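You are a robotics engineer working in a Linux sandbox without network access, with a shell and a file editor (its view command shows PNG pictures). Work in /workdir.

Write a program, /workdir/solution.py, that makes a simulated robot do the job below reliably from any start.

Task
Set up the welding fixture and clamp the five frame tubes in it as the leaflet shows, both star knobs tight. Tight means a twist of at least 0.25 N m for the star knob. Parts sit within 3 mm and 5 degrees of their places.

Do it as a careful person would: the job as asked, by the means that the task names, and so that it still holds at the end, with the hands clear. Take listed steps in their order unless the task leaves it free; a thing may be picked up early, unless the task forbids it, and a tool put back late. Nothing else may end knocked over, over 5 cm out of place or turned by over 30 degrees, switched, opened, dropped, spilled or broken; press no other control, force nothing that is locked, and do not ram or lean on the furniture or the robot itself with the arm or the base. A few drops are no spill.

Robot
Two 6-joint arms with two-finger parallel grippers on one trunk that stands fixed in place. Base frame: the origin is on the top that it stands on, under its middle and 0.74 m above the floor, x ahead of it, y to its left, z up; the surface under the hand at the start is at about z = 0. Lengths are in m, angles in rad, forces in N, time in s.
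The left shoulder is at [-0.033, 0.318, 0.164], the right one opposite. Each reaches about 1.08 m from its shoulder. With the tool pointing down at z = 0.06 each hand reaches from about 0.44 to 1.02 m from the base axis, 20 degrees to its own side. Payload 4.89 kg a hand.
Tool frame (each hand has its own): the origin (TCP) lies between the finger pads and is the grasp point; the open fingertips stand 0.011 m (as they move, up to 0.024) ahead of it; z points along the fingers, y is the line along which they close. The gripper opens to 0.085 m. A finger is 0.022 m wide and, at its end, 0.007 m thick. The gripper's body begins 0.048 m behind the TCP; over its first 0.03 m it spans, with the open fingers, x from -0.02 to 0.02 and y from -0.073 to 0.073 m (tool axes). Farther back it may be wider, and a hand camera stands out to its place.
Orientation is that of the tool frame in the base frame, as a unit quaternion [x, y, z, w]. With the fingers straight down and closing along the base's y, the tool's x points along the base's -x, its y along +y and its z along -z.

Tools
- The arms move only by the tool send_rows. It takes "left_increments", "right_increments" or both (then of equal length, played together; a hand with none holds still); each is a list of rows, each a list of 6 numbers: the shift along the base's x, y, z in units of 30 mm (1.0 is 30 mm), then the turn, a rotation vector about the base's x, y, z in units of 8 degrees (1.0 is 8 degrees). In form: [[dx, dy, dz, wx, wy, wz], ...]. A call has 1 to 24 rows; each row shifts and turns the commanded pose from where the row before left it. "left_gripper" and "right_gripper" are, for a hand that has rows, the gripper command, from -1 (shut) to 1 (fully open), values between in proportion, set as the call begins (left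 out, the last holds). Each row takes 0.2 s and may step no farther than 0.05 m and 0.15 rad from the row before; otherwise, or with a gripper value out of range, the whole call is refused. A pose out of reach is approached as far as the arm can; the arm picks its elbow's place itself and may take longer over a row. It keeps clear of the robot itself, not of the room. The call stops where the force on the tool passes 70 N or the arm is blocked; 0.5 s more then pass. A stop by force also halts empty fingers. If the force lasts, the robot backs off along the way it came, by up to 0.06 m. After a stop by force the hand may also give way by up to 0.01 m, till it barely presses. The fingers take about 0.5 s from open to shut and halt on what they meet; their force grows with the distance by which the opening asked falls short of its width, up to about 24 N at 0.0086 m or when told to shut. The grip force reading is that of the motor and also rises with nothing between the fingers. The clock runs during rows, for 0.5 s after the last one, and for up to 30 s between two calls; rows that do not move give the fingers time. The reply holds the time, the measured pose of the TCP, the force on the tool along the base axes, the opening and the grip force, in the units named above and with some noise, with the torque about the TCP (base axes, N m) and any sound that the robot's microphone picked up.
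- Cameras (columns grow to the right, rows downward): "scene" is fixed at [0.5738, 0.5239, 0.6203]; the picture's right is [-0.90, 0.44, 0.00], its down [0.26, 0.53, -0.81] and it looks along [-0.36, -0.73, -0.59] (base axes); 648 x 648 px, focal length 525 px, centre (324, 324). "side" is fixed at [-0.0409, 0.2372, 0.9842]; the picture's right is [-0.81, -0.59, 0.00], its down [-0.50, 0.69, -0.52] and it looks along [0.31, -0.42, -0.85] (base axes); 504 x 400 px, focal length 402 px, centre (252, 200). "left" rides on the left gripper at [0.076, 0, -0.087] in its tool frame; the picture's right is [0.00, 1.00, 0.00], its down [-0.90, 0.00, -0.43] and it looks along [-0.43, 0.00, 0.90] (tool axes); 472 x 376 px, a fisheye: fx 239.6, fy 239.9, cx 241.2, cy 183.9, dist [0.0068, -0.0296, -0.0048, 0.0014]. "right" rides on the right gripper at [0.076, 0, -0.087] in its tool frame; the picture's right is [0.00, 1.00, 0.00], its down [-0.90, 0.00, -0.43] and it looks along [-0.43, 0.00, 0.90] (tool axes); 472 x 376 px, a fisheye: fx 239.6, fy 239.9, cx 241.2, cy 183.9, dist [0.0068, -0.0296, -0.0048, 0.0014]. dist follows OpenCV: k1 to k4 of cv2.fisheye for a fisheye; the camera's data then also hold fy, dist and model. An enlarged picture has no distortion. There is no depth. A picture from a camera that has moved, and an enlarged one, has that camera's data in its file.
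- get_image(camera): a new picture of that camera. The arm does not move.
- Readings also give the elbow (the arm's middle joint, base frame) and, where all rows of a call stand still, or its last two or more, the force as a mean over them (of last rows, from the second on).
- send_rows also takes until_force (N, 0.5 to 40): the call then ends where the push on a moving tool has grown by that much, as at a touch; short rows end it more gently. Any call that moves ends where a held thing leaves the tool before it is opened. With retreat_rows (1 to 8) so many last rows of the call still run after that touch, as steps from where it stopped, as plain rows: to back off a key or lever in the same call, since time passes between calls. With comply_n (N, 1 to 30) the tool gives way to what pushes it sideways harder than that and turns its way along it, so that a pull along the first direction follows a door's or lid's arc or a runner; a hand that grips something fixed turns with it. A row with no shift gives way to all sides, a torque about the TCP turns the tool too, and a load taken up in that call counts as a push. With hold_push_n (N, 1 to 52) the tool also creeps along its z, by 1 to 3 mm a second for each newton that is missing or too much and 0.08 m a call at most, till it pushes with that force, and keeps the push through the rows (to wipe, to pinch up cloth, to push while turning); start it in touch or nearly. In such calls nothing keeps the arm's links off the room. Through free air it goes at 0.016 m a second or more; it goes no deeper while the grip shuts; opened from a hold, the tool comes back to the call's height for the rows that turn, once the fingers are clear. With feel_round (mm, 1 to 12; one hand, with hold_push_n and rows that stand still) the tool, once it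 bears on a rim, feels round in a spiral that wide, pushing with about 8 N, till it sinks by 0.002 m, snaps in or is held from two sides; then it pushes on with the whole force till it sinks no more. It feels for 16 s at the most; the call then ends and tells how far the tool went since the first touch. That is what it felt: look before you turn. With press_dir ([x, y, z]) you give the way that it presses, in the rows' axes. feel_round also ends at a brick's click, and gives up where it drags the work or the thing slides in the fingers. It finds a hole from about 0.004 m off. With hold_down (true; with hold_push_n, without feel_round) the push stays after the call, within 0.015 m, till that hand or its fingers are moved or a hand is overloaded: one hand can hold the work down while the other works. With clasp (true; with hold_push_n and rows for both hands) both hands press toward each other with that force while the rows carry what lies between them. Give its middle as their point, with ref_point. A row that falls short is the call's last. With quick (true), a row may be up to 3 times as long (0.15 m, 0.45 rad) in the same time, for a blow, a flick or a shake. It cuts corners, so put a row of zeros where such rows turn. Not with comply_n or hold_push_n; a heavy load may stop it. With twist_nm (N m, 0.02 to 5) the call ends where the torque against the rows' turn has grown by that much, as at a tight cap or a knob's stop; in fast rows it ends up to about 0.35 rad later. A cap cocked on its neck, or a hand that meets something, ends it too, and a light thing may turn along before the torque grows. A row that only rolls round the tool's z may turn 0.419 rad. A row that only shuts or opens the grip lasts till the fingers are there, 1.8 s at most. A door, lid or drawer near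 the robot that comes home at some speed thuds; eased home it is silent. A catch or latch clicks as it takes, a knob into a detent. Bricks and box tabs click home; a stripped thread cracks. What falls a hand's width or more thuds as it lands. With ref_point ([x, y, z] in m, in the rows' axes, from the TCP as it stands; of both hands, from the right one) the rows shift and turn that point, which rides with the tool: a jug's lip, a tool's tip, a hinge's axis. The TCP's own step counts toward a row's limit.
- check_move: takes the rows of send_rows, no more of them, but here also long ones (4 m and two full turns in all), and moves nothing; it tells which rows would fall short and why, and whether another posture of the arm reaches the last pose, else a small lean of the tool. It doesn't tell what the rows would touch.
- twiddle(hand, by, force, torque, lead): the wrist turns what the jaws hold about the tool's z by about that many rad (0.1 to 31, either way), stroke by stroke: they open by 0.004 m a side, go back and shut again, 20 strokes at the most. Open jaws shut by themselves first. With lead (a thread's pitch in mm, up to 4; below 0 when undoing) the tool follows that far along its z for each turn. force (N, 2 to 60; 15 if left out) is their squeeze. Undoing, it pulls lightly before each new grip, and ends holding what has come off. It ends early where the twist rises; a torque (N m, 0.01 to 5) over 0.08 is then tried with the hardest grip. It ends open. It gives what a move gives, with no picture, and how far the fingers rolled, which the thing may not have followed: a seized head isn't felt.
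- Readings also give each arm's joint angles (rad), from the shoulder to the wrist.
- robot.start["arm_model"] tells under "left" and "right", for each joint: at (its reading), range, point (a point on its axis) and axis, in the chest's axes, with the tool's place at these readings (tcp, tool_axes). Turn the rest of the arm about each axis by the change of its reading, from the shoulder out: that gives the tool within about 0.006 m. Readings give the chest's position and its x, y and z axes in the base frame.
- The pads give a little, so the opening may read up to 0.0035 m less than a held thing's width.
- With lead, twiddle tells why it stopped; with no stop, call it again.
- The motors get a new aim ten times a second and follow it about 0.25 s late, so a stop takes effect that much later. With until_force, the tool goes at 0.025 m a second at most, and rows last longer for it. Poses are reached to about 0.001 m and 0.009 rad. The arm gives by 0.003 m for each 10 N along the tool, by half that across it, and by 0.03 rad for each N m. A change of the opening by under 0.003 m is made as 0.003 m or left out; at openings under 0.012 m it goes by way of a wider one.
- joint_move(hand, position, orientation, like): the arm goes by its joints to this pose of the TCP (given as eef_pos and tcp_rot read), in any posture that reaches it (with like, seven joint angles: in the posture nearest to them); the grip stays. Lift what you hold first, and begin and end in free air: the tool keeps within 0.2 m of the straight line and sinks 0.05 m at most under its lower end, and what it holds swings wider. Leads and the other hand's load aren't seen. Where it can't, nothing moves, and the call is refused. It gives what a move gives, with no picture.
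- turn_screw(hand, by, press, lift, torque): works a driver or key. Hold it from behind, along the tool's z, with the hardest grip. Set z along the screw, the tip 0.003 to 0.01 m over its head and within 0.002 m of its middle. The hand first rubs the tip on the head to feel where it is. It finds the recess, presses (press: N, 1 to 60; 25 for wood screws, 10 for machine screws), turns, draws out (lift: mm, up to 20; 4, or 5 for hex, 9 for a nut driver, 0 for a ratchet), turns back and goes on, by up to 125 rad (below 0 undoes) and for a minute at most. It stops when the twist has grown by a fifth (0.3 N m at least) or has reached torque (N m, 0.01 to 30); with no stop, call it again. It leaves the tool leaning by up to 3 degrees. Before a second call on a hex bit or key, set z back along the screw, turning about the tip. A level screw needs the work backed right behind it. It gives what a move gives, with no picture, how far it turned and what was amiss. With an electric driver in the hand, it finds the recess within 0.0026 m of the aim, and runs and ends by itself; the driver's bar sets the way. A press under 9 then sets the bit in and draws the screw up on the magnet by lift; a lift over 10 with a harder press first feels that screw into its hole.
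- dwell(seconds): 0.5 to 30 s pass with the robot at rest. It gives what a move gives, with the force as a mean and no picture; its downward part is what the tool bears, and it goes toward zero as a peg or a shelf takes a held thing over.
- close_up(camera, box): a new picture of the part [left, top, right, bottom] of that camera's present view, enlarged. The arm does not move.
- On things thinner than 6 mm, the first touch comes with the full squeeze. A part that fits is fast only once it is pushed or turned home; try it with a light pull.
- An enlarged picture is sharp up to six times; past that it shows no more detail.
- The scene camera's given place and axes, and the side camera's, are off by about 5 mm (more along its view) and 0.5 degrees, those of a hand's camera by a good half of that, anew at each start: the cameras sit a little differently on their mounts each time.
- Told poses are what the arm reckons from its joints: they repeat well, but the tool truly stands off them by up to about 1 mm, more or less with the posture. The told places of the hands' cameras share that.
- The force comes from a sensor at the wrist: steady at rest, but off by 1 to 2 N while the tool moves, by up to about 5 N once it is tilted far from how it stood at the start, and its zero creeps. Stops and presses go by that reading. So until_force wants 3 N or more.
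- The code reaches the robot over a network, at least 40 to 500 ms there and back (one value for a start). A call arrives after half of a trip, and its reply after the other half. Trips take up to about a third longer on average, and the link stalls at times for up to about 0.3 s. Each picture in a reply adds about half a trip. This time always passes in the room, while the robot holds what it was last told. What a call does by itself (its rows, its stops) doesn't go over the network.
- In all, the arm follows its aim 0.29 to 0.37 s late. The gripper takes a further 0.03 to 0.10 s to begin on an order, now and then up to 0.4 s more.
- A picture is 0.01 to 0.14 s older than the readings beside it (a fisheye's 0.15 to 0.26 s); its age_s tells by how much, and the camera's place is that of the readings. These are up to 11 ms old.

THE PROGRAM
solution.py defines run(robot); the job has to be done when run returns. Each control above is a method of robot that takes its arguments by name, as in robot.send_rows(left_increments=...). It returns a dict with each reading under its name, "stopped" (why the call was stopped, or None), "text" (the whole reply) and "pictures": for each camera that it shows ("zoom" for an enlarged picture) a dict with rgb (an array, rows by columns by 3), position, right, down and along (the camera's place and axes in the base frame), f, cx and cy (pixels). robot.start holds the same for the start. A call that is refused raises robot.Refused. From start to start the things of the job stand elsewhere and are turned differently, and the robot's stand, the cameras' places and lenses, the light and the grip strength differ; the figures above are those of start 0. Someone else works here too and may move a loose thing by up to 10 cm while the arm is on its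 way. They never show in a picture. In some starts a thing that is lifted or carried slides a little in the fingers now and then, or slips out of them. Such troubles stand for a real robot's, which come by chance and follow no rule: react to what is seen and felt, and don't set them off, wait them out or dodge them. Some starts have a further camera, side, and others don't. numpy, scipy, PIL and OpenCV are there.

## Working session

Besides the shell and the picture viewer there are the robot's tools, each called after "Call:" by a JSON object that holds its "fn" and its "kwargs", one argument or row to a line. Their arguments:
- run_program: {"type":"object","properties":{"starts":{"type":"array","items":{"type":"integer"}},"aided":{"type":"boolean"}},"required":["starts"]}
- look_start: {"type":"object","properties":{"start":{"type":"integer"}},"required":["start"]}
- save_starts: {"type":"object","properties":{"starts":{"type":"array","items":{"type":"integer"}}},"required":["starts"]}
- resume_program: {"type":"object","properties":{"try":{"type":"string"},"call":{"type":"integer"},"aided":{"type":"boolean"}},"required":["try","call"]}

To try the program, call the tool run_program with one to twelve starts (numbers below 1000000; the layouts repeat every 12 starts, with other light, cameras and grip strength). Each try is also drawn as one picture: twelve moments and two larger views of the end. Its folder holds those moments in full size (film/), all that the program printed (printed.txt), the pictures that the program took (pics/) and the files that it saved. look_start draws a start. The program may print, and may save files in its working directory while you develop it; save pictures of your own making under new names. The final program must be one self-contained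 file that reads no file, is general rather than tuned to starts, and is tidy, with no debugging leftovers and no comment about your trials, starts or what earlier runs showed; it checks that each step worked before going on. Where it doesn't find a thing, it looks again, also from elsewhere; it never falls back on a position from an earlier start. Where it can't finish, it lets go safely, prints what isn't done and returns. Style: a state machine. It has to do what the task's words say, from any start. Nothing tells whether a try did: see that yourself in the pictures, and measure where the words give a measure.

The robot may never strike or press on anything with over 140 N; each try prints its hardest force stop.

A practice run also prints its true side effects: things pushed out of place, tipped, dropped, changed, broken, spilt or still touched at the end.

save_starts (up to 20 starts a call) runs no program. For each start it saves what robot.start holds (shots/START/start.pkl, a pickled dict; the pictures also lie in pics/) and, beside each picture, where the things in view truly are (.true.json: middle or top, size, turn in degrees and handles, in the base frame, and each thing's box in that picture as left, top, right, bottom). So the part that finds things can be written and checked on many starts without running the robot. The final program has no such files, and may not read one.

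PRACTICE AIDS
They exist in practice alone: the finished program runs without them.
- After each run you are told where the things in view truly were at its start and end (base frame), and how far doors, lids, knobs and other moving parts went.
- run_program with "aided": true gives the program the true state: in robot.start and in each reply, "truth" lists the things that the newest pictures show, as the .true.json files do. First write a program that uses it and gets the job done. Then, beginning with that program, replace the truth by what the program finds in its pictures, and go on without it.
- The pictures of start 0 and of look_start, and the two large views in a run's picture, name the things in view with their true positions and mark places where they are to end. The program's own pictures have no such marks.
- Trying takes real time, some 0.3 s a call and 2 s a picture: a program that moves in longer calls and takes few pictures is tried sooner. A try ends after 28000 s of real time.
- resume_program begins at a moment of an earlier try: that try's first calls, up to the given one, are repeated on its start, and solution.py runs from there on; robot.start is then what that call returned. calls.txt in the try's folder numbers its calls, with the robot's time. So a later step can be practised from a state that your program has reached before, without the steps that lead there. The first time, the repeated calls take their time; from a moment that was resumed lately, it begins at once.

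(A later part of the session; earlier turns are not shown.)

View /workdir/v/m_scene0.png

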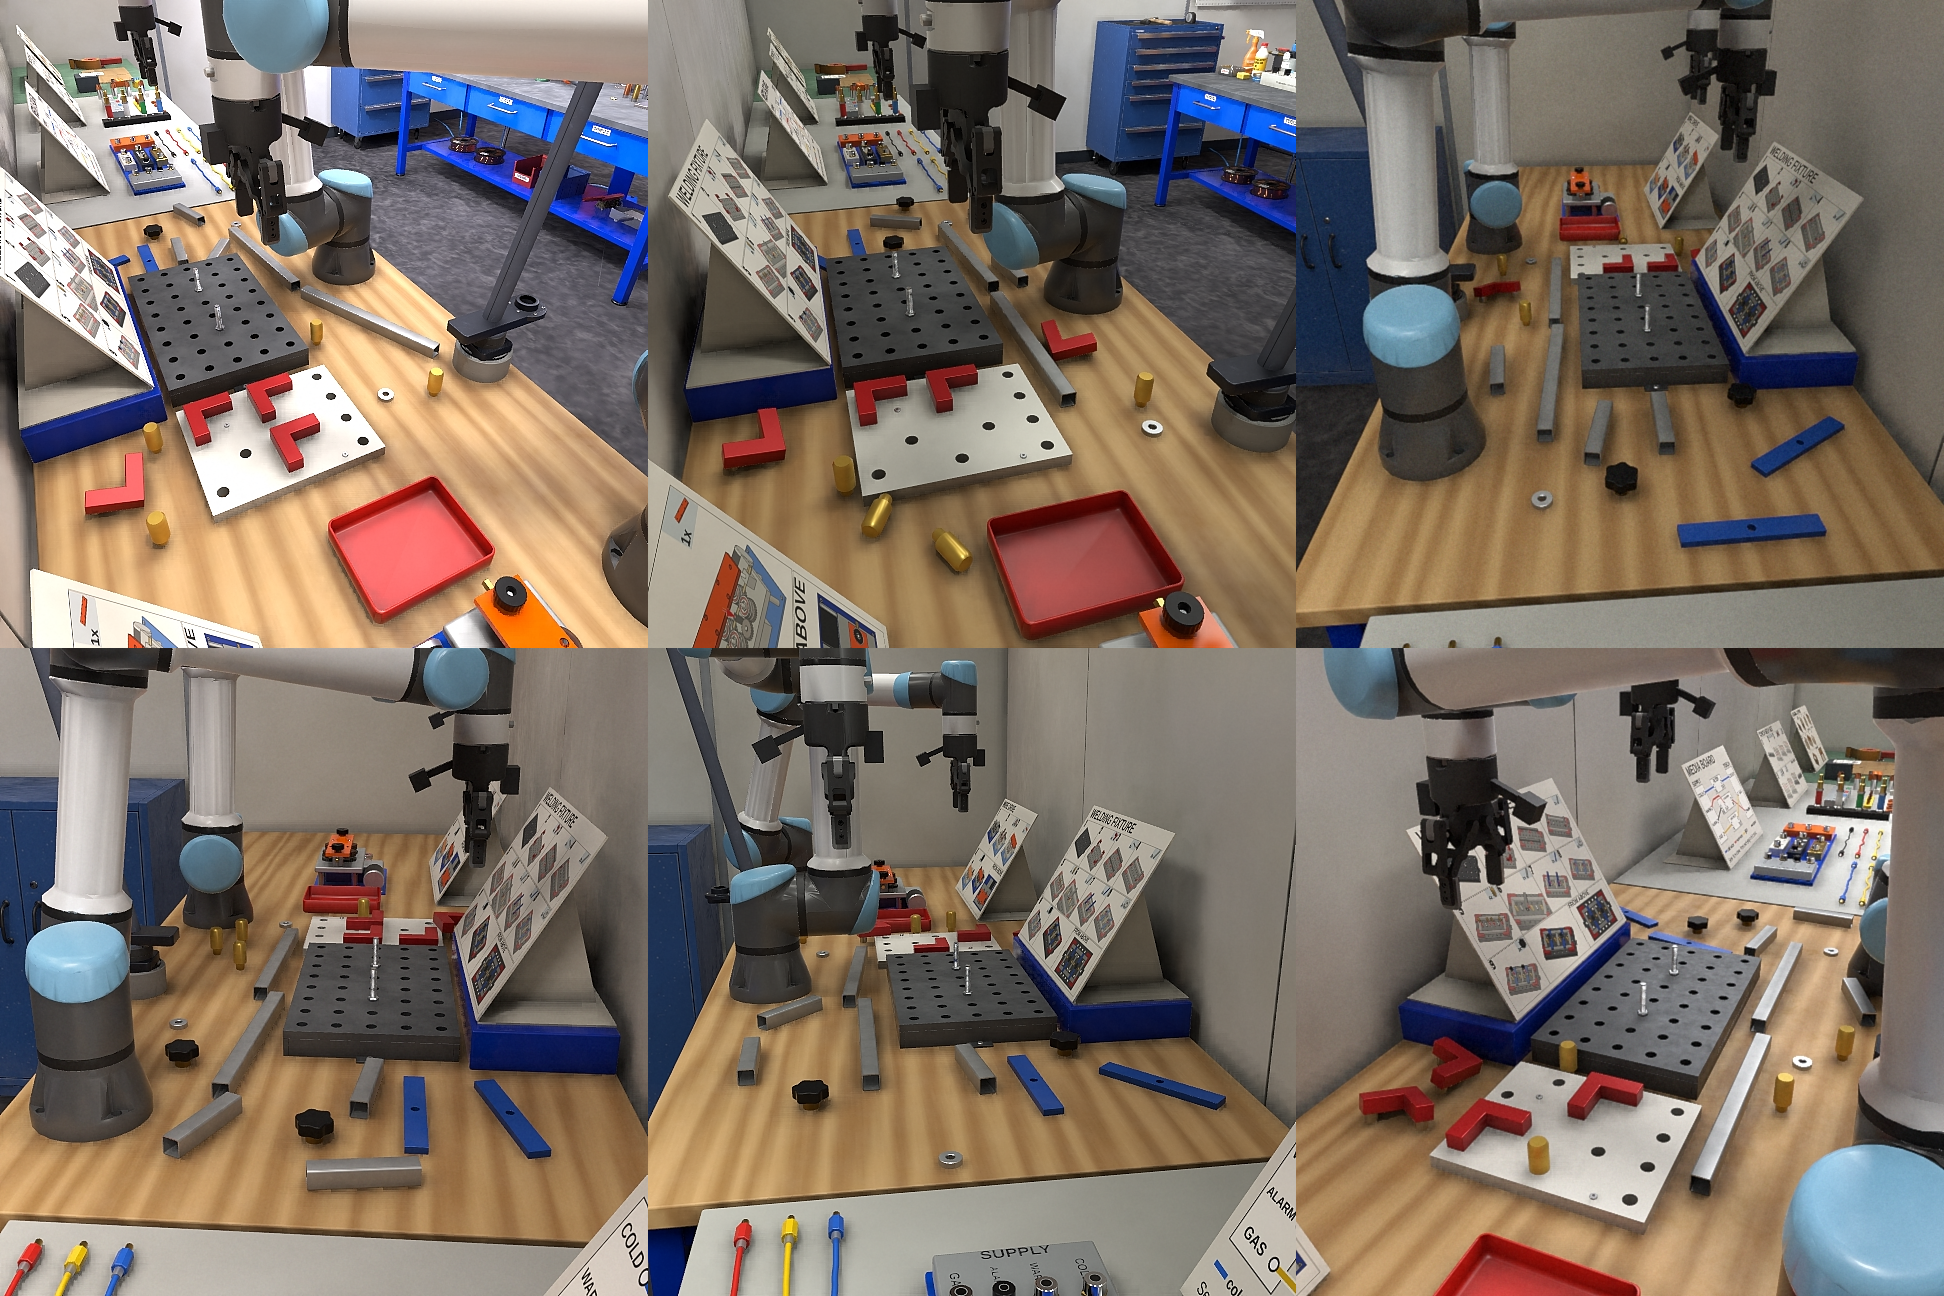

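View /workdir/v/m_side0.png

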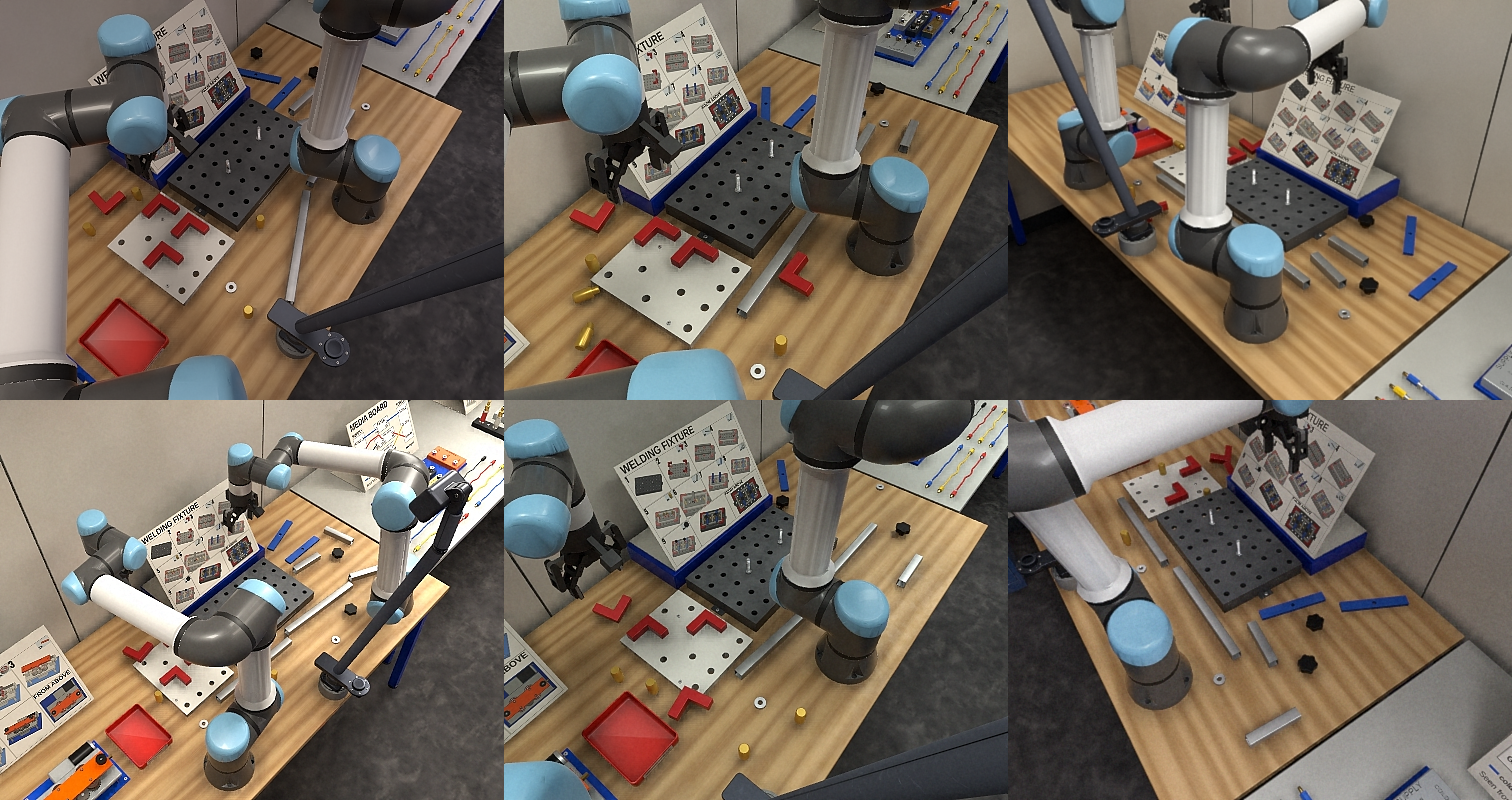

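View /workdir/v/m_scene1.png

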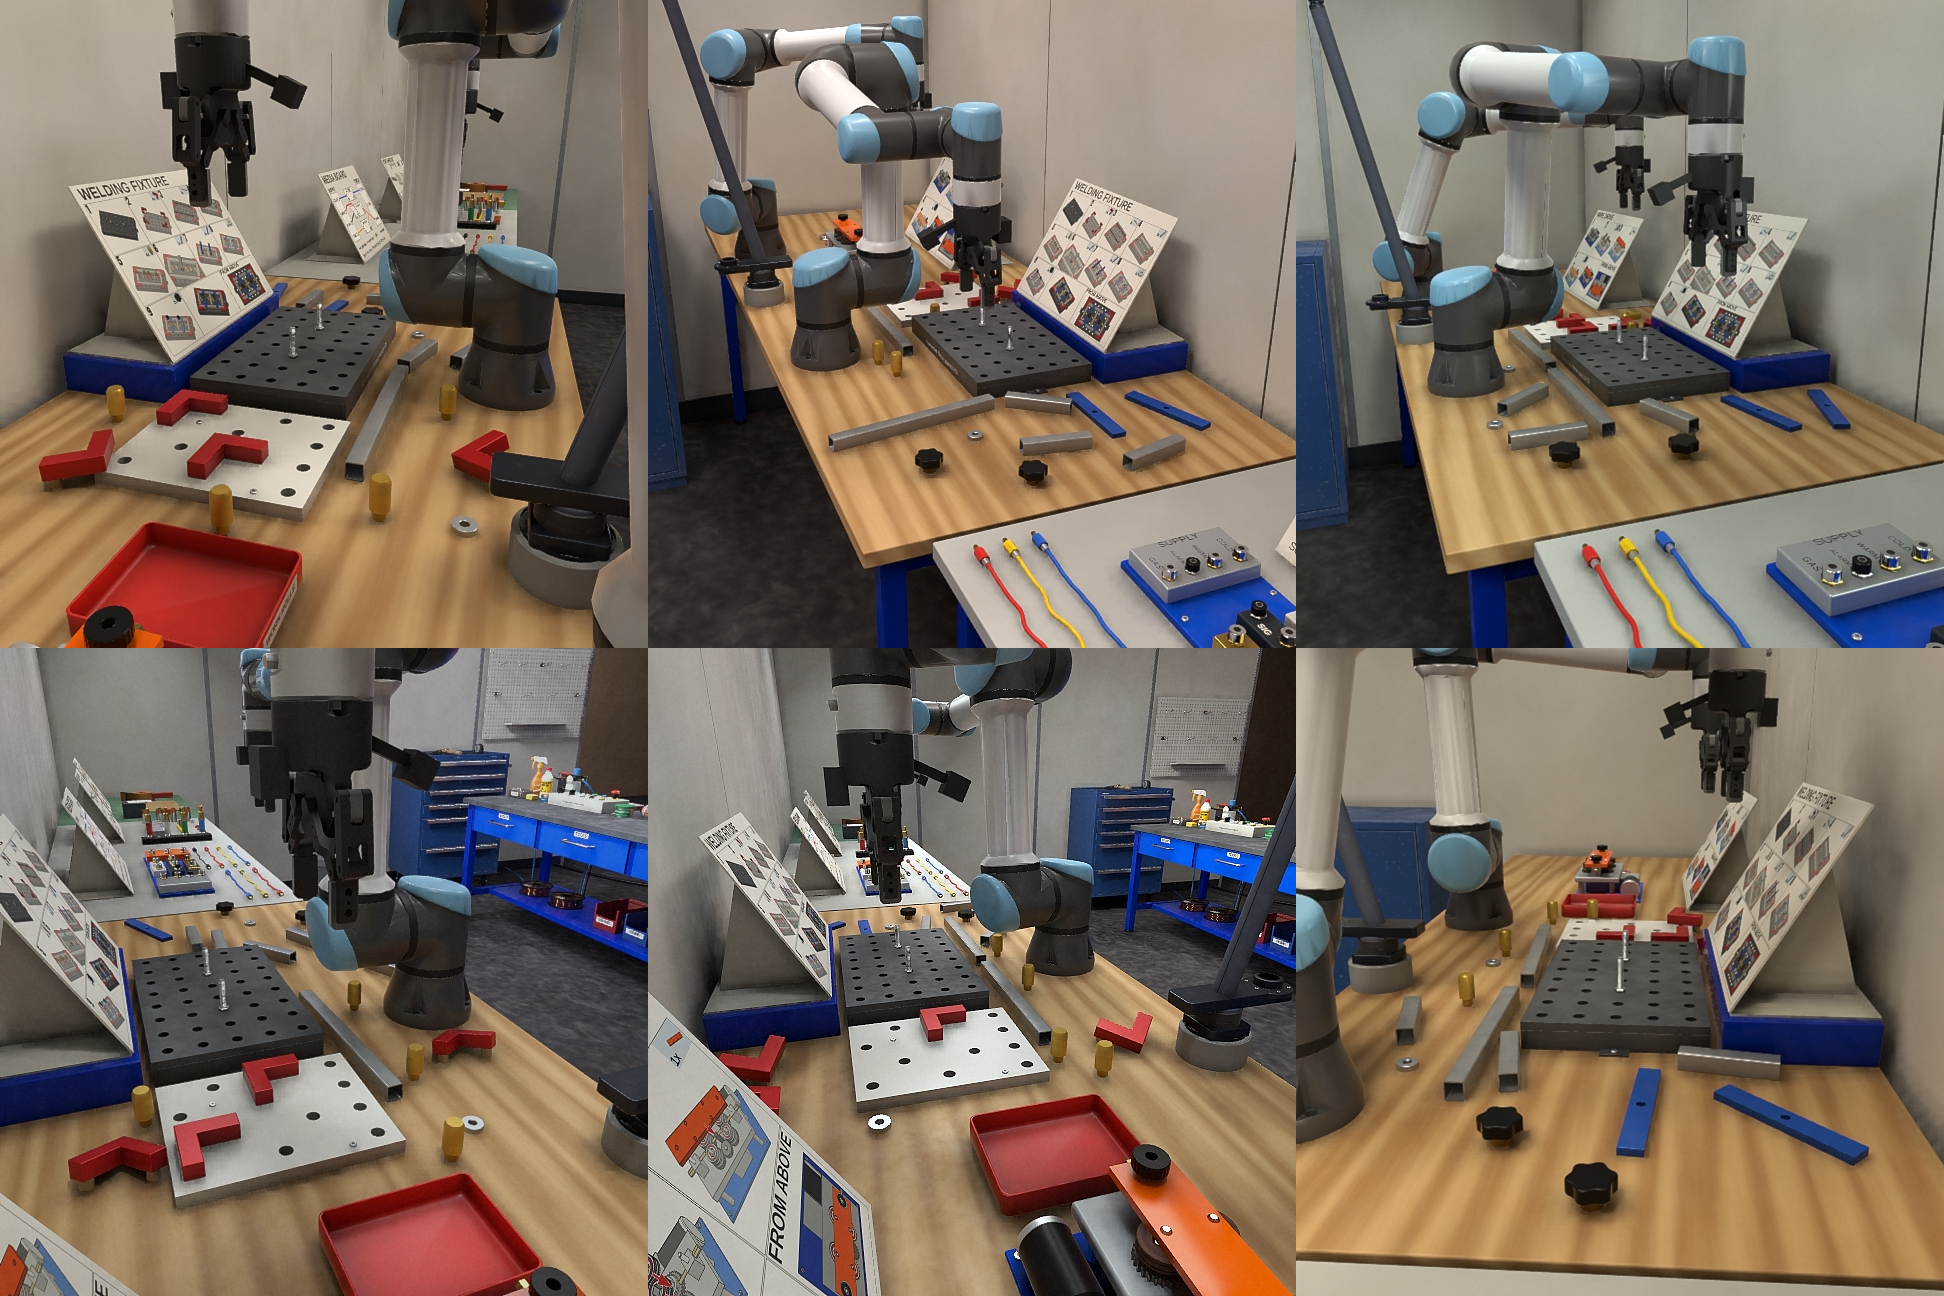

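```bash
cd /workdir; python3 -c "
import pickle, numpy as np, json
for s in range(12):
    d=pickle.load(open(f'shots/{s}/start.pkl','rb'))
    print('START',s,'L',d['left_eef_pos'],'R',d['right_eef_pos'],'chest',d['chest position'],d['chest axes'][0], list(d['pictures']))
    seen={}
    for c in d['pictures']:
        t=json.load(open(f'shots/{s}/pics/000_{c}.true.json'))
        for x in t['things']:
            seen[(x['name'],tuple(x['centre']))]=x
    print('   '+'; '.join(f\"{k[0][:9]} {k[1][0]:.3f},{k[1][1]:.3f},{k[1][2]:.3f} y{x['yaw']:.0f}\"+(f\" t{x['tilt']}\" if x['tilt'] else '') for k,x in sorted(seen.items())))
"
```

```text
START 0 L [0.3846, -0.0538, 0.3441] R [0.3504, -0.8974, 0.3632] chest [-0.0, 0.0001, 0.164] [1.0, 0.0004, 0.0] ['scene', 'right', 'left', 'side']
   clamp bar 0.468,-0.649,0.005 y-90; clamp bar 0.597,-0.668,0.005 y-162; corner bl 0.377,-0.060,0.022 y-90; corner bl 0.377,0.045,0.022 y-90; corner bl 0.482,-0.060,0.022 y-90; corner bl 0.638,-0.007,0.019 y79 t17; long tube 0.126,-0.205,0.013 y-66; long tube 0.219,-0.544,0.013 y-83; short tub 0.312,-0.601,0.013 y55; short tub 0.315,-0.865,0.013 y-72; short tub 0.393,-0.652,0.013 y-95; stop pin 0.123,0.025,0.026 y50; stop pin 0.240,-0.190,0.026 y90; stop pin 0.573,-0.061,0.026 y86; stop pin 0.598,0.095,0.026 y173; thick was 0.213,-0.759,0.004 y160
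START 1 L [0.3829, -0.0645, 0.3338] R [0.3507, -0.8914, 0.3128] chest [0.0001, -0.0001, 0.1642] [1.0, 0.0004, 0.0] ['scene', 'right', 'left', 'side']
   clamp bar 0.455,-0.772,0.005 y-90; clamp bar 0.563,-0.741,0.005 y-59; corner bl 0.162,-0.253,0.019 y-8 t17; corner bl 0.377,-0.160,0.022 y-90; corner bl 0.482,-0.160,0.022 y-90; corner bl 0.659,-0.134,0.019 y98 t17; long tube 0.227,-0.273,0.013 y-89; long tube 0.235,-0.643,0.013 y-85; short tub 0.145,-0.827,0.013 y-83; short tub 0.167,-0.547,0.013 y97; short tub 0.349,-0.875,0.013 y-26; stop pin 0.119,-0.086,0.026 y171; stop pin 0.447,0.093,0.012 y-157 t90; stop pin 0.515,0.026,0.012 y-29 t90; stop pin 0.547,-0.028,0.026 y36; thick was 0.227,-0.852,0.004 y-156
START 2 L [0.5914, 0.4006, 0.3781] R [0.5406, -0.1495, 0.3662] chest [-0.0, 0.0, 0.1641] [1.0, 0.0, 0.0] ['scene', 'right', 'left', 'side']
   clamp bar 0.480,-0.617,0.005 y1; clamp bar 0.595,-0.464,0.005 y32; corner bl 0.105,0.072,0.019 y61 t17; corner bl 0.377,0.190,0.022 y-90; corner bl 0.482,0.190,0.022 y-90; corner bl 0.606,0.222,0.019 y179 t17; long tube 0.230,-0.262,0.013 y-93; long tube 0.231,0.092,0.013 y-90; short tub 0.135,-0.235,0.013 y95; short tub 0.303,-0.420,0.013 y-102; short tub 0.400,-0.403,0.013 y-92; stop pin 0.102,0.210,0.026 y62; stop pin 0.173,-0.050,0.026 y58; stop pin 0.409,0.403,0.012 y-3 t90; stop pin 0.546,0.308,0.026 y-165; thick was 0.222,-0.546,0.004 y-104
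START 3 L [0.5849, 0.3636, 0.3205] R [0.5442, -0.1367, 0.2798] chest [0.0, 0.0001, 0.1641] [1.0, 0.0, 0.0] ['scene', 'right', 'left', 'side']
   clamp bar 0.466,-0.398,0.005 y-90; clamp bar 0.583,-0.398,0.005 y-74; corner bl 0.377,0.240,0.022 y-90; corner bl 0.377,0.345,0.022 y-90; corner bl 0.482,0.240,0.022 y-90; corner bl 0.558,0.350,0.020 y103 t4; long tube 0.226,0.130,0.013 y-93; long tube 0.231,-0.214,0.013 y-96; short tub 0.211,-0.460,0.013 y-116; short tub 0.404,-0.349,0.013 y-98; short tub 0.406,-0.551,0.013 y8; stop pin 0.101,0.195,0.026 y-49; stop pin 0.140,0.252,0.026 y74; stop pin 0.159,0.115,0.026 y-102; stop pin 0.371,0.421,0.026 y-128; thick was 0.106,-0.148,0.004 y-152
START 4 L [0.466, -0.0916, 0.3064] R [0.2085, -0.9213, 0.358] chest [0.0, -0.0, 0.1641] [1.0, 0.0004, 0.0] ['scene', 'right', 'left', 'side']
   clamp bar 0.455,-0.905,0.005 y-86; clamp bar 0.627,-0.937,0.005 y-49; corner bl 0.259,-0.079,0.021 y-77 t4; corner bl 0.377,-0.260,0.022 y-90; corner bl 0.482,-0.155,0.022 y-90; corner bl 0.627,-0.160,0.019 y106 t17; long tube 0.219,-0.374,0.013 y-95; long tube 0.231,-0.722,0.013 y-90; short tub 0.058,-0.779,0.013 y-88; short tub 0.106,-0.578,0.013 y-135; short tub 0.380,-0.858,0.013 y-82; stop pin 0.056,-0.212,0.026 y-88; stop pin 0.104,-0.077,0.026 y34; stop pin 0.364,-0.061,0.026 y-138; stop pin 0.450,-0.031,0.026 y72; thick was 0.315,-1.093,0.004 y112
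START 5 L [0.543, 0.1424, 0.2916] R [0.479, -0.2934, 0.3617] chest [-0.0001, -0.0, 0.1641] [1.0, 0.0, 0.0] ['scene', 'right', 'left', 'side']
   clamp bar 0.440,-0.421,0.005 y-13; clamp bar 0.622,-0.535,0.005 y153; corner bl 0.377,0.140,0.022 y-90; corner bl 0.482,0.245,0.022 y-90; corner bl 0.617,0.251,0.019 y-126 t17; corner bl 0.623,0.143,0.019 y168 t17; long tube 0.227,0.059,0.013 y-90; long tube 0.240,-0.309,0.013 y-91; short tub 0.106,-0.291,0.013 y109; short tub 0.211,-0.663,0.013 y-4; short tub 0.307,-0.476,0.013 y-98; stop pin 0.112,-0.119,0.026 y-140; stop pin 0.172,0.036,0.026 y84; stop pin 0.402,0.270,0.030 y101; stop pin 0.464,0.072,0.026 y-40; thick was 0.173,-0.498,0.004 y-35
START 6 L [0.381, -0.0764, 0.3445] R [0.2079, -0.9219, 0.329] chest [-0.0001, 0.0, 0.1641] [1.0, 0.0004, 0.0] ['scene', 'right', 'left', 'side']
   clamp bar 0.452,-0.734,0.005 y-97; clamp bar 0.622,-0.849,0.005 y101; corner bl 0.068,-0.159,0.019 y-46 t17; corner bl 0.377,-0.055,0.022 y-90; corner bl 0.482,-0.160,0.022 y-90; corner bl 0.560,-0.014,0.019 y118 t5; long tube 0.084,-0.640,0.013 y-112; long tube 0.231,-0.258,0.013 y-90; short tub 0.215,-0.505,0.013 y74; short tub 0.328,-0.854,0.013 y10; short tub 0.511,-0.783,0.013 y88; stop pin 0.141,-0.293,0.026 y169; stop pin 0.186,-0.031,0.026 y106; stop pin 0.342,0.039,0.026 y-118; stop pin 0.600,-0.149,0.026 y3; thick was 0.235,-0.641,0.004 y7
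START 7 L [0.3871, -0.0346, 0.3821] R [0.208, -0.9137, 0.2859] chest [-0.0001, 0.0, 0.1642] [1.0, 0.0004, 0.0] ['scene', 'right', 'left', 'side']
   clamp bar 0.460,-0.880,0.005 y-90; clamp bar 0.593,-0.915,0.005 y-71; corner bl 0.377,-0.155,0.022 y-90; corner bl 0.482,-0.260,0.022 y-90; corner bl 0.506,-0.060,0.019 y-139 t5; corner bl 0.590,-0.206,0.019 y-109 t17; long tube 0.135,-0.799,0.013 y9; long tube 0.224,-0.315,0.013 y-89; short tub 0.335,-0.967,0.013 y171; short tub 0.376,-0.813,0.013 y-37; short tub 0.476,-1.057,0.013 y13; stop pin 0.155,-0.496,0.026 y161; stop pin 0.173,-0.568,0.026 y136; stop pin 0.176,-0.127,0.026 y173; stop pin 0.344,-0.322,0.026 y-16; thick was 0.222,-0.874,0.004 y66
START 8 L [0.5603, -0.0288, 0.3204] R [0.35, -0.9012, 0.294] chest [-0.0002, -0.0001, 0.164] [1.0, 0.0004, 0.0] ['scene', 'right', 'left', 'side']
   clamp bar 0.515,-0.774,0.005 y-79; clamp bar 0.639,-0.798,0.005 y69; corner bl 0.377,-0.160,0.022 y-90; corner bl 0.377,-0.055,0.022 y-90; corner bl 0.482,-0.160,0.022 y-90; corner bl 0.594,-0.159,0.019 y-131 t17; long tube 0.233,-0.234,0.013 y-88; long tube 0.234,-0.609,0.013 y-89; short tub 0.138,-0.761,0.013 y0; short tub 0.141,-0.576,0.013 y41; short tub 0.353,-0.748,0.013 y-72; stop pin 0.143,-0.049,0.026 y-5; stop pin 0.326,0.040,0.026 y112; stop pin 0.488,-0.227,0.026 y-83; stop pin 0.579,0.006,0.012 y-86 t90; thick was 0.072,-0.662,0.004 y-151
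START 9 L [0.3847, -0.0518, 0.3345] R [0.2082, -0.9134, 0.2966] chest [0.0, 0.0003, 0.164] [1.0, 0.0, 0.0] ['scene', 'right', 'left', 'side']
   clamp bar 0.480,-1.019,0.005 y-65; clamp bar 0.633,-0.922,0.005 y88; corner bl 0.087,-0.259,0.019 y-142 t17; corner bl 0.377,-0.260,0.022 y-90; corner bl 0.482,-0.155,0.022 y-90; corner bl 0.582,-0.164,0.019 y-144 t17; long tube 0.107,-0.712,0.013 y-66; long tube 0.240,-0.359,0.013 y-87; short tub 0.251,-0.757,0.013 y-53; short tub 0.340,-0.845,0.013 y-95; short tub 0.389,-0.892,0.013 y-92; stop pin 0.177,-0.467,0.026 y-130; stop pin 0.182,-0.235,0.026 y-114; stop pin 0.221,-0.071,0.026 y149; stop pin 0.548,-0.259,0.026 y-56; thick was 0.238,-0.985,0.004 y35
START 10 L [0.4747, -0.0038, 0.2935] R [0.3511, -0.8897, 0.2778] chest [0.0001, -0.0001, 0.164] [1.0, 0.0004, 0.0] ['scene', 'right', 'left', 'side']
   clamp bar 0.458,-0.780,0.005 y91; clamp bar 0.582,-0.809,0.005 y42; corner bl 0.107,-0.078,0.019 y47 t17; corner bl 0.377,-0.160,0.022 y-90; corner bl 0.662,-0.018,0.019 y-179 t17; corner bl 0.670,-0.145,0.019 y75 t17; long tube 0.231,-0.622,0.013 y-90; long tube 0.231,-0.258,0.013 y-90; short tub 0.145,-0.634,0.013 y50; short tub 0.160,-0.930,0.013 y-169; short tub 0.301,-0.748,0.013 y78; stop pin 0.178,-0.507,0.026 y-174; stop pin 0.180,-0.307,0.026 y-26; stop pin 0.186,0.006,0.026 y-58; stop pin 0.232,-0.046,0.026 y39; thick was 0.391,-0.800,0.004 y85
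START 11 L [0.5486, 0.3248, 0.3092] R [0.5544, -0.0859, 0.3268] chest [-0.0001, -0.0, 0.164] [1.0, 0.0, 0.0] ['scene', 'right', 'left', 'side']
   clamp bar 0.444,-0.394,0.005 y-95; clamp bar 0.600,-0.412,0.005 y-45; corner bl 0.377,0.240,0.022 y-90; corner bl 0.482,0.240,0.022 y-90; corner bl 0.523,0.400,0.022 y165; corner bl 0.571,0.236,0.019 y90 t17; long tube 0.231,-0.222,0.013 y-90; long tube 0.235,0.163,0.013 y-86; short tub 0.108,-0.177,0.013 y104; short tub 0.277,-0.299,0.013 y-79; short tub 0.550,-0.288,0.013 y-10; stop pin 0.167,-0.086,0.026 y137; stop pin 0.172,0.174,0.026 y-101; stop pin 0.225,0.422,0.026 y-160; stop pin 0.312,0.441,0.026 y-149; thick was 0.148,-0.304,0.004 y137
```

```bash
cd /workdir; cat > solution.py <<'EOF'
import numpy as np, time
from scipy.spatial.transform import Rotation as Rot
from PIL import Image

def run(robot):
    print([m for m in dir(robot) if not m.startswith('_')])
    print(robot.start.get('truth'))
    t=time.time()
    r = robot.close_up(camera='scene', box=[60,160,290,380])
    print(time.time()-t, r['text'], {k:{a:(b.shape if a=='rgb' else b) for a,b in p.items()} for k,p in r['pictures'].items()})
    t=time.time()
    r = robot.send_rows(left_increments=[[0,0,1,0,0,0]]*2)
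    print(time.time()-t, r['text'], list(r.keys()), list(r.get('pictures',{})))
    t=time.time()
    r = robot.get_image(camera='left')
    print(time.time()-t, r['text'], list(r.keys()), list(r.get('pictures',{})))
    t=time.time()
    r = robot.close_up(camera='left', box=[0,0,472,376])
    print(time.time()-t, r['text'], {k:{a:(b.shape if a=='rgb' else b) for a,b in p.items()} for k,p in r['pictures'].items()})
    r = robot.close_up(camera='left', box=[200,100,300,200])
    print(time.time()-t, r['text'], {k:{a:(b.shape if a=='rgb' else b) for a,b in p.items()} for k,p in r['pictures'].items()})
    r = robot.check_move(left_increments=[[0,-10,0,0,0,0],[0,-5,0,0,0,0],[0,-5,0,0,0,0]])
    print(r)
    r = robot.dwell(seconds=0.5)
    print(r)
EOF
```

```text
(no output)
```

Call:
{"fn": "run_program", "kwargs": {
  "starts": [6],
  "aided": true
}}

```text
start 6: the program ran to its end; ended at 5 s after 7 calls; force stops 0; side effects: none; picture: runs/002_start6/film.png
truly, at the start (base frame, m): corner block middle [0.377, -0.055, 0.022], turned -90.0 degrees; corner block middle [0.068, -0.159, 0.019], turned -46.0 degrees; corner block middle [0.56, -0.014, 0.019], turned 118.0 degrees; corner block middle [0.482, -0.16, 0.022], turned -90.0 degrees; stop pin middle [0.342, 0.039, 0.026], turned -118.0 degrees; stop pin middle [0.186, -0.031, 0.026], turned 106.0 degrees; stop pin middle [0.6, -0.149, 0.026], turned 3.0 degrees; stop pin middle [0.141, -0.293, 0.026], turned 169.0 degrees; long tube middle [0.231, -0.258, 0.013], turned -90.0 degrees; long tube middle [0.084, -0.64, 0.013], turned -112.0 degrees; short tube middle [0.215, -0.505, 0.013], turned 74.0 degrees; short tube middle [0.328, -0.854, 0.013], turned 10.0 degrees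; short tube middle [0.511, -0.783, 0.013], turned 88.0 degrees; clamp bar middle [0.452, -0.734, 0.005], turned -97.0 degrees; thick washer middle [0.235, -0.641, 0.004], turned 7.0 degrees; clamp bar middle [0.622, -0.849, 0.005], turned 101.0 degrees
truly, at the end (base frame, m): corner block middle [0.377, -0.055, 0.022], turned -90.0 degrees; corner block middle [0.068, -0.159, 0.019], turned -46.0 degrees; corner block middle [0.56, -0.014, 0.019], turned 118.0 degrees; corner block middle [0.482, -0.16, 0.022], turned -90.0 degrees; stop pin middle [0.342, 0.039, 0.026], turned -118.0 degrees; stop pin middle [0.186, -0.031, 0.026], turned 106.0 degrees; stop pin middle [0.6, -0.149, 0.026], turned 3.0 degrees; stop pin middle [0.141, -0.293, 0.026], turned 169.0 degrees; long tube middle [0.231, -0.258, 0.013], turned -90.0 degrees; long tube middle [0.084, -0.64, 0.013], turned -112.0 degrees; short tube middle [0.215, -0.505, 0.013], turned 74.0 degrees; short tube middle [0.328, -0.854, 0.013], turned 10.0 degrees; short tube middle [0.511, -0.783, 0.013], turned 88.0 degrees; clamp bar middle [0.452, -0.734, 0.005], turned -97.0 degrees; thick washer middle [0.235, -0.641, 0.004], turned 7.0 degrees; clamp bar middle [0.622, -0.849, 0.005], turned 101.0 degrees
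 angles': [-1.545, 0.033, 0.0, 1.583, 1.616, 1.569, -1.546], 'right_elbow': [0.0671, -0.434, 0.5891], 'chest position': [-0.0001, 0.0, 0.1641], 'chest axes': [[1.0, 0.0, 0.0], [0.0, 1.0, 0.0], [0.0, 0.0, 1.0]], 'truth': [{'name': 'corner block', 'centre': [0.377, -0.055, 0.022], 'size': [0.074, 0.074, 0.036], 'yaw': -90.0, 'tilt': 0, 'foot_top_z': [0.004, 0.04]}, {'name': 'corner block', 'centre': [0.068, -0.159, 0.019], 'size': [0.074, 0.074, 0.036], 'yaw': -46.0, 'tilt': 17, 'foot_top_z': [-0.013, 0.051]}, {'name': 'corner block', 'centre': [0.56, -0.014, 0.019], 'size': [0.074, 0.074, 0.036], 'yaw': 118.0, 'tilt': 5, 'foot_top_z': [-0.003, 0.042]}, {'name': 'corner block', 'centre': [0.482, -0.16, 0.022], 'size': [0.074, 0.074, 0.036], 'yaw': -90.0, 'tilt': 0, 'foot_top_z': [0.004, 0.04]}, {'name': 'stop pin', 'centre': [0.342, 0.039, 0.026], 'size': [0.024, 0.024, 0.052], 'yaw': -118.0, 'tilt': 0, 'foot_top_z': [0.0, 0.052]}, {'name': 'stop pin', 'centre': [0.186, -0.031, 0.026], 'size': [0.024, 0.024, 0.052], 'yaw': 106.0, 'tilt': 0, 'foot_top_z': [0.0, 0.052]}, {'name': 'stop pin', 'centre': [0.6, -0.149, 0.026], 'size': [0.024, 0.024, 0.052], 'yaw': 3.0, 'tilt': 0, 'foot_top_z': [0.0, 0.052]}, {'name': 'stop pin', 'centre': [0.141, -0.293, 0.026], 'size': [0.024, 0.024, 0.052], 'yaw': 169.0, 'tilt': 0, 'foot_top_z': [0.0, 0.052]}, {'name': 'long tube', 'centre': [0.231, -0.258, 0.013], 'size': [0.325, 0.025, 0.025], 'yaw': -90.0, 'tilt': 0, 'foot_top_z': [0.0, 0.025]}, {'name': 'long tube', 'centre': [0.084, -0.64, 0.013], 'size': [0.325, 0.025, 0.025], 'yaw': -112.0, 'tilt': 0, 'foot_top_z': [0.0, 0.025]}, {'name': 'short tube', 'centre': [0.215, -0.505, 0.013], 'size': [0.124, 0.025, 0.025], 'yaw': 74.0, 'tilt': 0, 'foot_top_z': [0.0, 0.025]}, {'name': 'short tube',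 'centre': [0.328, -0.854, 0.013], 'size': [0.124, 0.025, 0.025], 'yaw': 10.0, 'tilt': 0, 'foot_top_z': [0.0, 0.025]}, {'name': 'short tube', 'centre': [0.511, -0.783, 0.013], 'size': [0.124, 0.025, 0.025], 'yaw': 88.0, 'tilt': 0, 'foot_top_z': [0.0, 0.025]}, {'name': 'clamp bar', 'centre': [0.452, -0.734, 0.005], 'size': [0.18, 0.028, 0.01], 'yaw': -97.0, 'tilt': 0, 'foot_top_z': [0.0, 0.01]}, {'name': 'thick washer', 'centre': [0.235, -0.641, 0.004], 'size': [0.028, 0.028, 0.008], 'yaw': 7.0, 'tilt': 0, 'foot_top_z': [0.0, 0.008]}, {'name': 'clamp bar', 'centre': [0.622, -0.849, 0.005], 'size': [0.18, 0.028, 0.01], 'yaw': 101.0, 'tilt': 0, 'foot_top_z': [0.0, 0.01]}], 'pictures': {}}
```

```bash
cd /workdir; ls -R runs/002_start6; cat runs/002_start6/calls.txt; cut -c1-900 runs/002_start6/printed.txt | grep -v "^left_\|^right_\|^chest"
```

```text
runs/002_start6:
calls.txt
film
film.png
pics
printed.txt
solution.py

runs/002_start6/film:
00_0s.png
01_0s.png
02_0s.png
03_0s.png
04_0s.png
05_0s.png
06_5s.png
07_5s.png
08_5s.png
09_5s.png
10_5s.png
11_5s.png

runs/002_start6/pics:
000_left.json
000_left.png
000_right.json
000_right.png
000_scene.json
000_scene.png
000_side.json
000_side.png
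001_zoom.json
001_zoom.png
003_left.json
003_left.png
004_zoom.json
004_zoom.png
005_zoom.json
005_zoom.png
1 0.2 s close_up
2 1.7 s send_rows
3 2.0 s get_image
4 2.4 s close_up
5 2.8 s close_up
6 3.2 s check_move
7 4.5 s dwell
['Refused', 'start']
[{'name': 'corner block', 'centre': [0.377, -0.055, 0.022], 'size': [0.074, 0.074, 0.036], 'yaw': -90.0, 'tilt': 0, 'foot_top_z': [0.004, 0.04]}, {'name': 'corner block', 'centre': [0.068, -0.159, 0.019], 'size': [0.074, 0.074, 0.036], 'yaw': -46.0, 'tilt': 17, 'foot_top_z': [-0.013, 0.051]}, {'name': 'corner block', 'centre': [0.56, -0.014, 0.019], 'size': [0.074, 0.074, 0.036], 'yaw': 118.0, 'tilt': 5, 'foot_top_z': [-0.003, 0.042]}, {'name': 'corner block', 'centre': [0.482, -0.16, 0.022], 'size': [0.074, 0.074, 0.036], 'yaw': -90.0, 'tilt': 0, 'foot_top_z': [0.004, 0.04]}, {'name': 'stop pin', 'centre': [0.342, 0.039, 0.026], 'size': [0.024, 0.024, 0.052], 'yaw': -118.0, 'tilt': 0, 'foot_top_z': [0.0, 0.052]}, {'name': 'stop pin', 'centre': [0.186, -0.031, 0.026], 'size': [0.024, 0.024, 0.052], 'yaw': 106.0, 'tilt': 0, 'foot_top_z': [0.0, 0.052]}, {'name': 'stop pin', 'centre': [0.6,
0.8737838268280029 2.82 times; it has an f, cx and cy of its own {'zoom': {'position': array([0.0774, 0.5333, 0.4128]), 'right': array([-0.9588, -0.2842,  0.    ]), 'down': array([-0.0925,  0.312 , -0.9456]), 'along': array([ 0.2687, -0.9066, -0.3254]), 'f': 1722.2, 'cx': 743.8, 'cy': 476.1, 'age_s': 0.045, 'rgb': (648, 648, 3)}}
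0.9200949668884277 clock: 1.7
left joints allow a turn about the tool's z of: [3.84, -2.269]
0.9561717510223389 taken ['stopped', 'text', 'taken', 'truth', 'pictures'] ['left']
0.8755371570587158 0.46 times; it has an f, cx and cy of its own {'zoom': {'position': array([ 0.3034, -0.0768,  0.4898]), 'right': array([-1.8e-03,  1.0e+00, -2.0e-04]), 'down': array([0.9029, 0.0017, 0.4298]), 'along': array([ 4.298e-01,  6.000e-04, -9.029e-01]), 'f': 110.1, 'cx': 235.8, 'cy': 235.8, 'age_s': 0.248, 'rgb': (472, 472, 3)}}
1.5915195941925049 4.45 times; it has an f, cx and cy of its own {'zoom': {'position': array([ 0.3034, -0.0768,  0.4898]), 'right': array([-1.8e-03,  1.0e+00, -2.0e-04]), 'down': array([0.9029, 0.0017, 0.4299]), 'along': array([ 4.299e-01,  6.000e-04, -9.029e-01]), 'f': 1067.2, 'cx': 192.9, 'cy': 397.9, 'age_s': 0.234, 'rgb': (472, 472, 3)}}
{'stopped': None, 'text': 'left hand would fall short: row 1, 2, 3 (row 1: joint 3 at its end (1 is at the shoulder); short by 0.093 m and 0.0 rad; no clear posture reaches the last pose from here)', 'left hand would fall short': 'row 1, 2, 3 (row 1: joint 3 at its end (1 is at the shoulder); short by 0.093 m and 0.0 rad; no clear posture reaches the last pose from here)', 'truth': [{'name': 'corner block', 'centre': [0.377, -0.055, 0.022], 'size': [0.074, 0.074, 0.036], 'yaw': -90.0, 'tilt': 0, 'foot_top_z': [0.004, 0.04]}, {'name': 'corner block', 'centre': [0.068, -0.159, 0.019], 'size': [0.074, 0.074, 0.036], 'yaw': -46.0, 'tilt': 17, 'foot_top_z': [-0.013, 0.051]}, {'name': 'corner block', 'centre': [0.56, -0.014, 0.019], 'size': [0.074, 0.074, 0.036], 'yaw': 118.0, 'tilt': 5, 'foot_top_z': [-0.003, 0.042]}, {'name': 'corner block', 'centre': [0.482, -0.16, 0.022], 'size': [0.074, 0
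{'stopped': None, 'text': 'clock: 4.5\nleft_eef_pos: [0.3806, -0.0763, 0.4045]\nleft_tcp_rot: [-0.001, 1.0, 0.0, 0.0]\nleft_force: [-0.2, -0.2, -0.7]\nleft_mean force: [-0.2, 0.12, -0.53]\nleft_torque: [0.03, -0.02, -0.01]\nleft_width: 0.0851\nleft_finger_force: 0.1\nleft_joint angles: [0.768, 0.211, 0.0, 1.189, 1.4, 1.571, 0.77]\nleft_elbow: [0.119, 0.3529, 0.5801]\nright_eef_pos: [0.2076, -0.9221, 0.329]\nright_tcp_rot: [-0.001, 1.0, 0.0, 0.001]\nright_force: [0.0, 0.2, 0.1]\nright_mean force: [-0.01, -0.02, 0.17]\nright_torque: [-0.04, 0.0, 0.0]\nright_width: 0.0851\nright_finger_force: 0.2\nright_joint angles: [-1.545, 0.033, 0.0, 1.583, 1.616, 1.569, -1.546]\nright_elbow: [0.0671, -0.434, 0.5891]\nchest position: [-0.0001, 0.0, 0.1641]\nchest axes: [[1.0, 0.0, 0.0], [0.0, 1.0, 0.0], [0.0, 0.0, 1.0]]', 'clock': 4.5, 'left_eef_pos': [0.3806, -0.0763, 0.4045], 'left_tcp_rot': [-0.001, 
```

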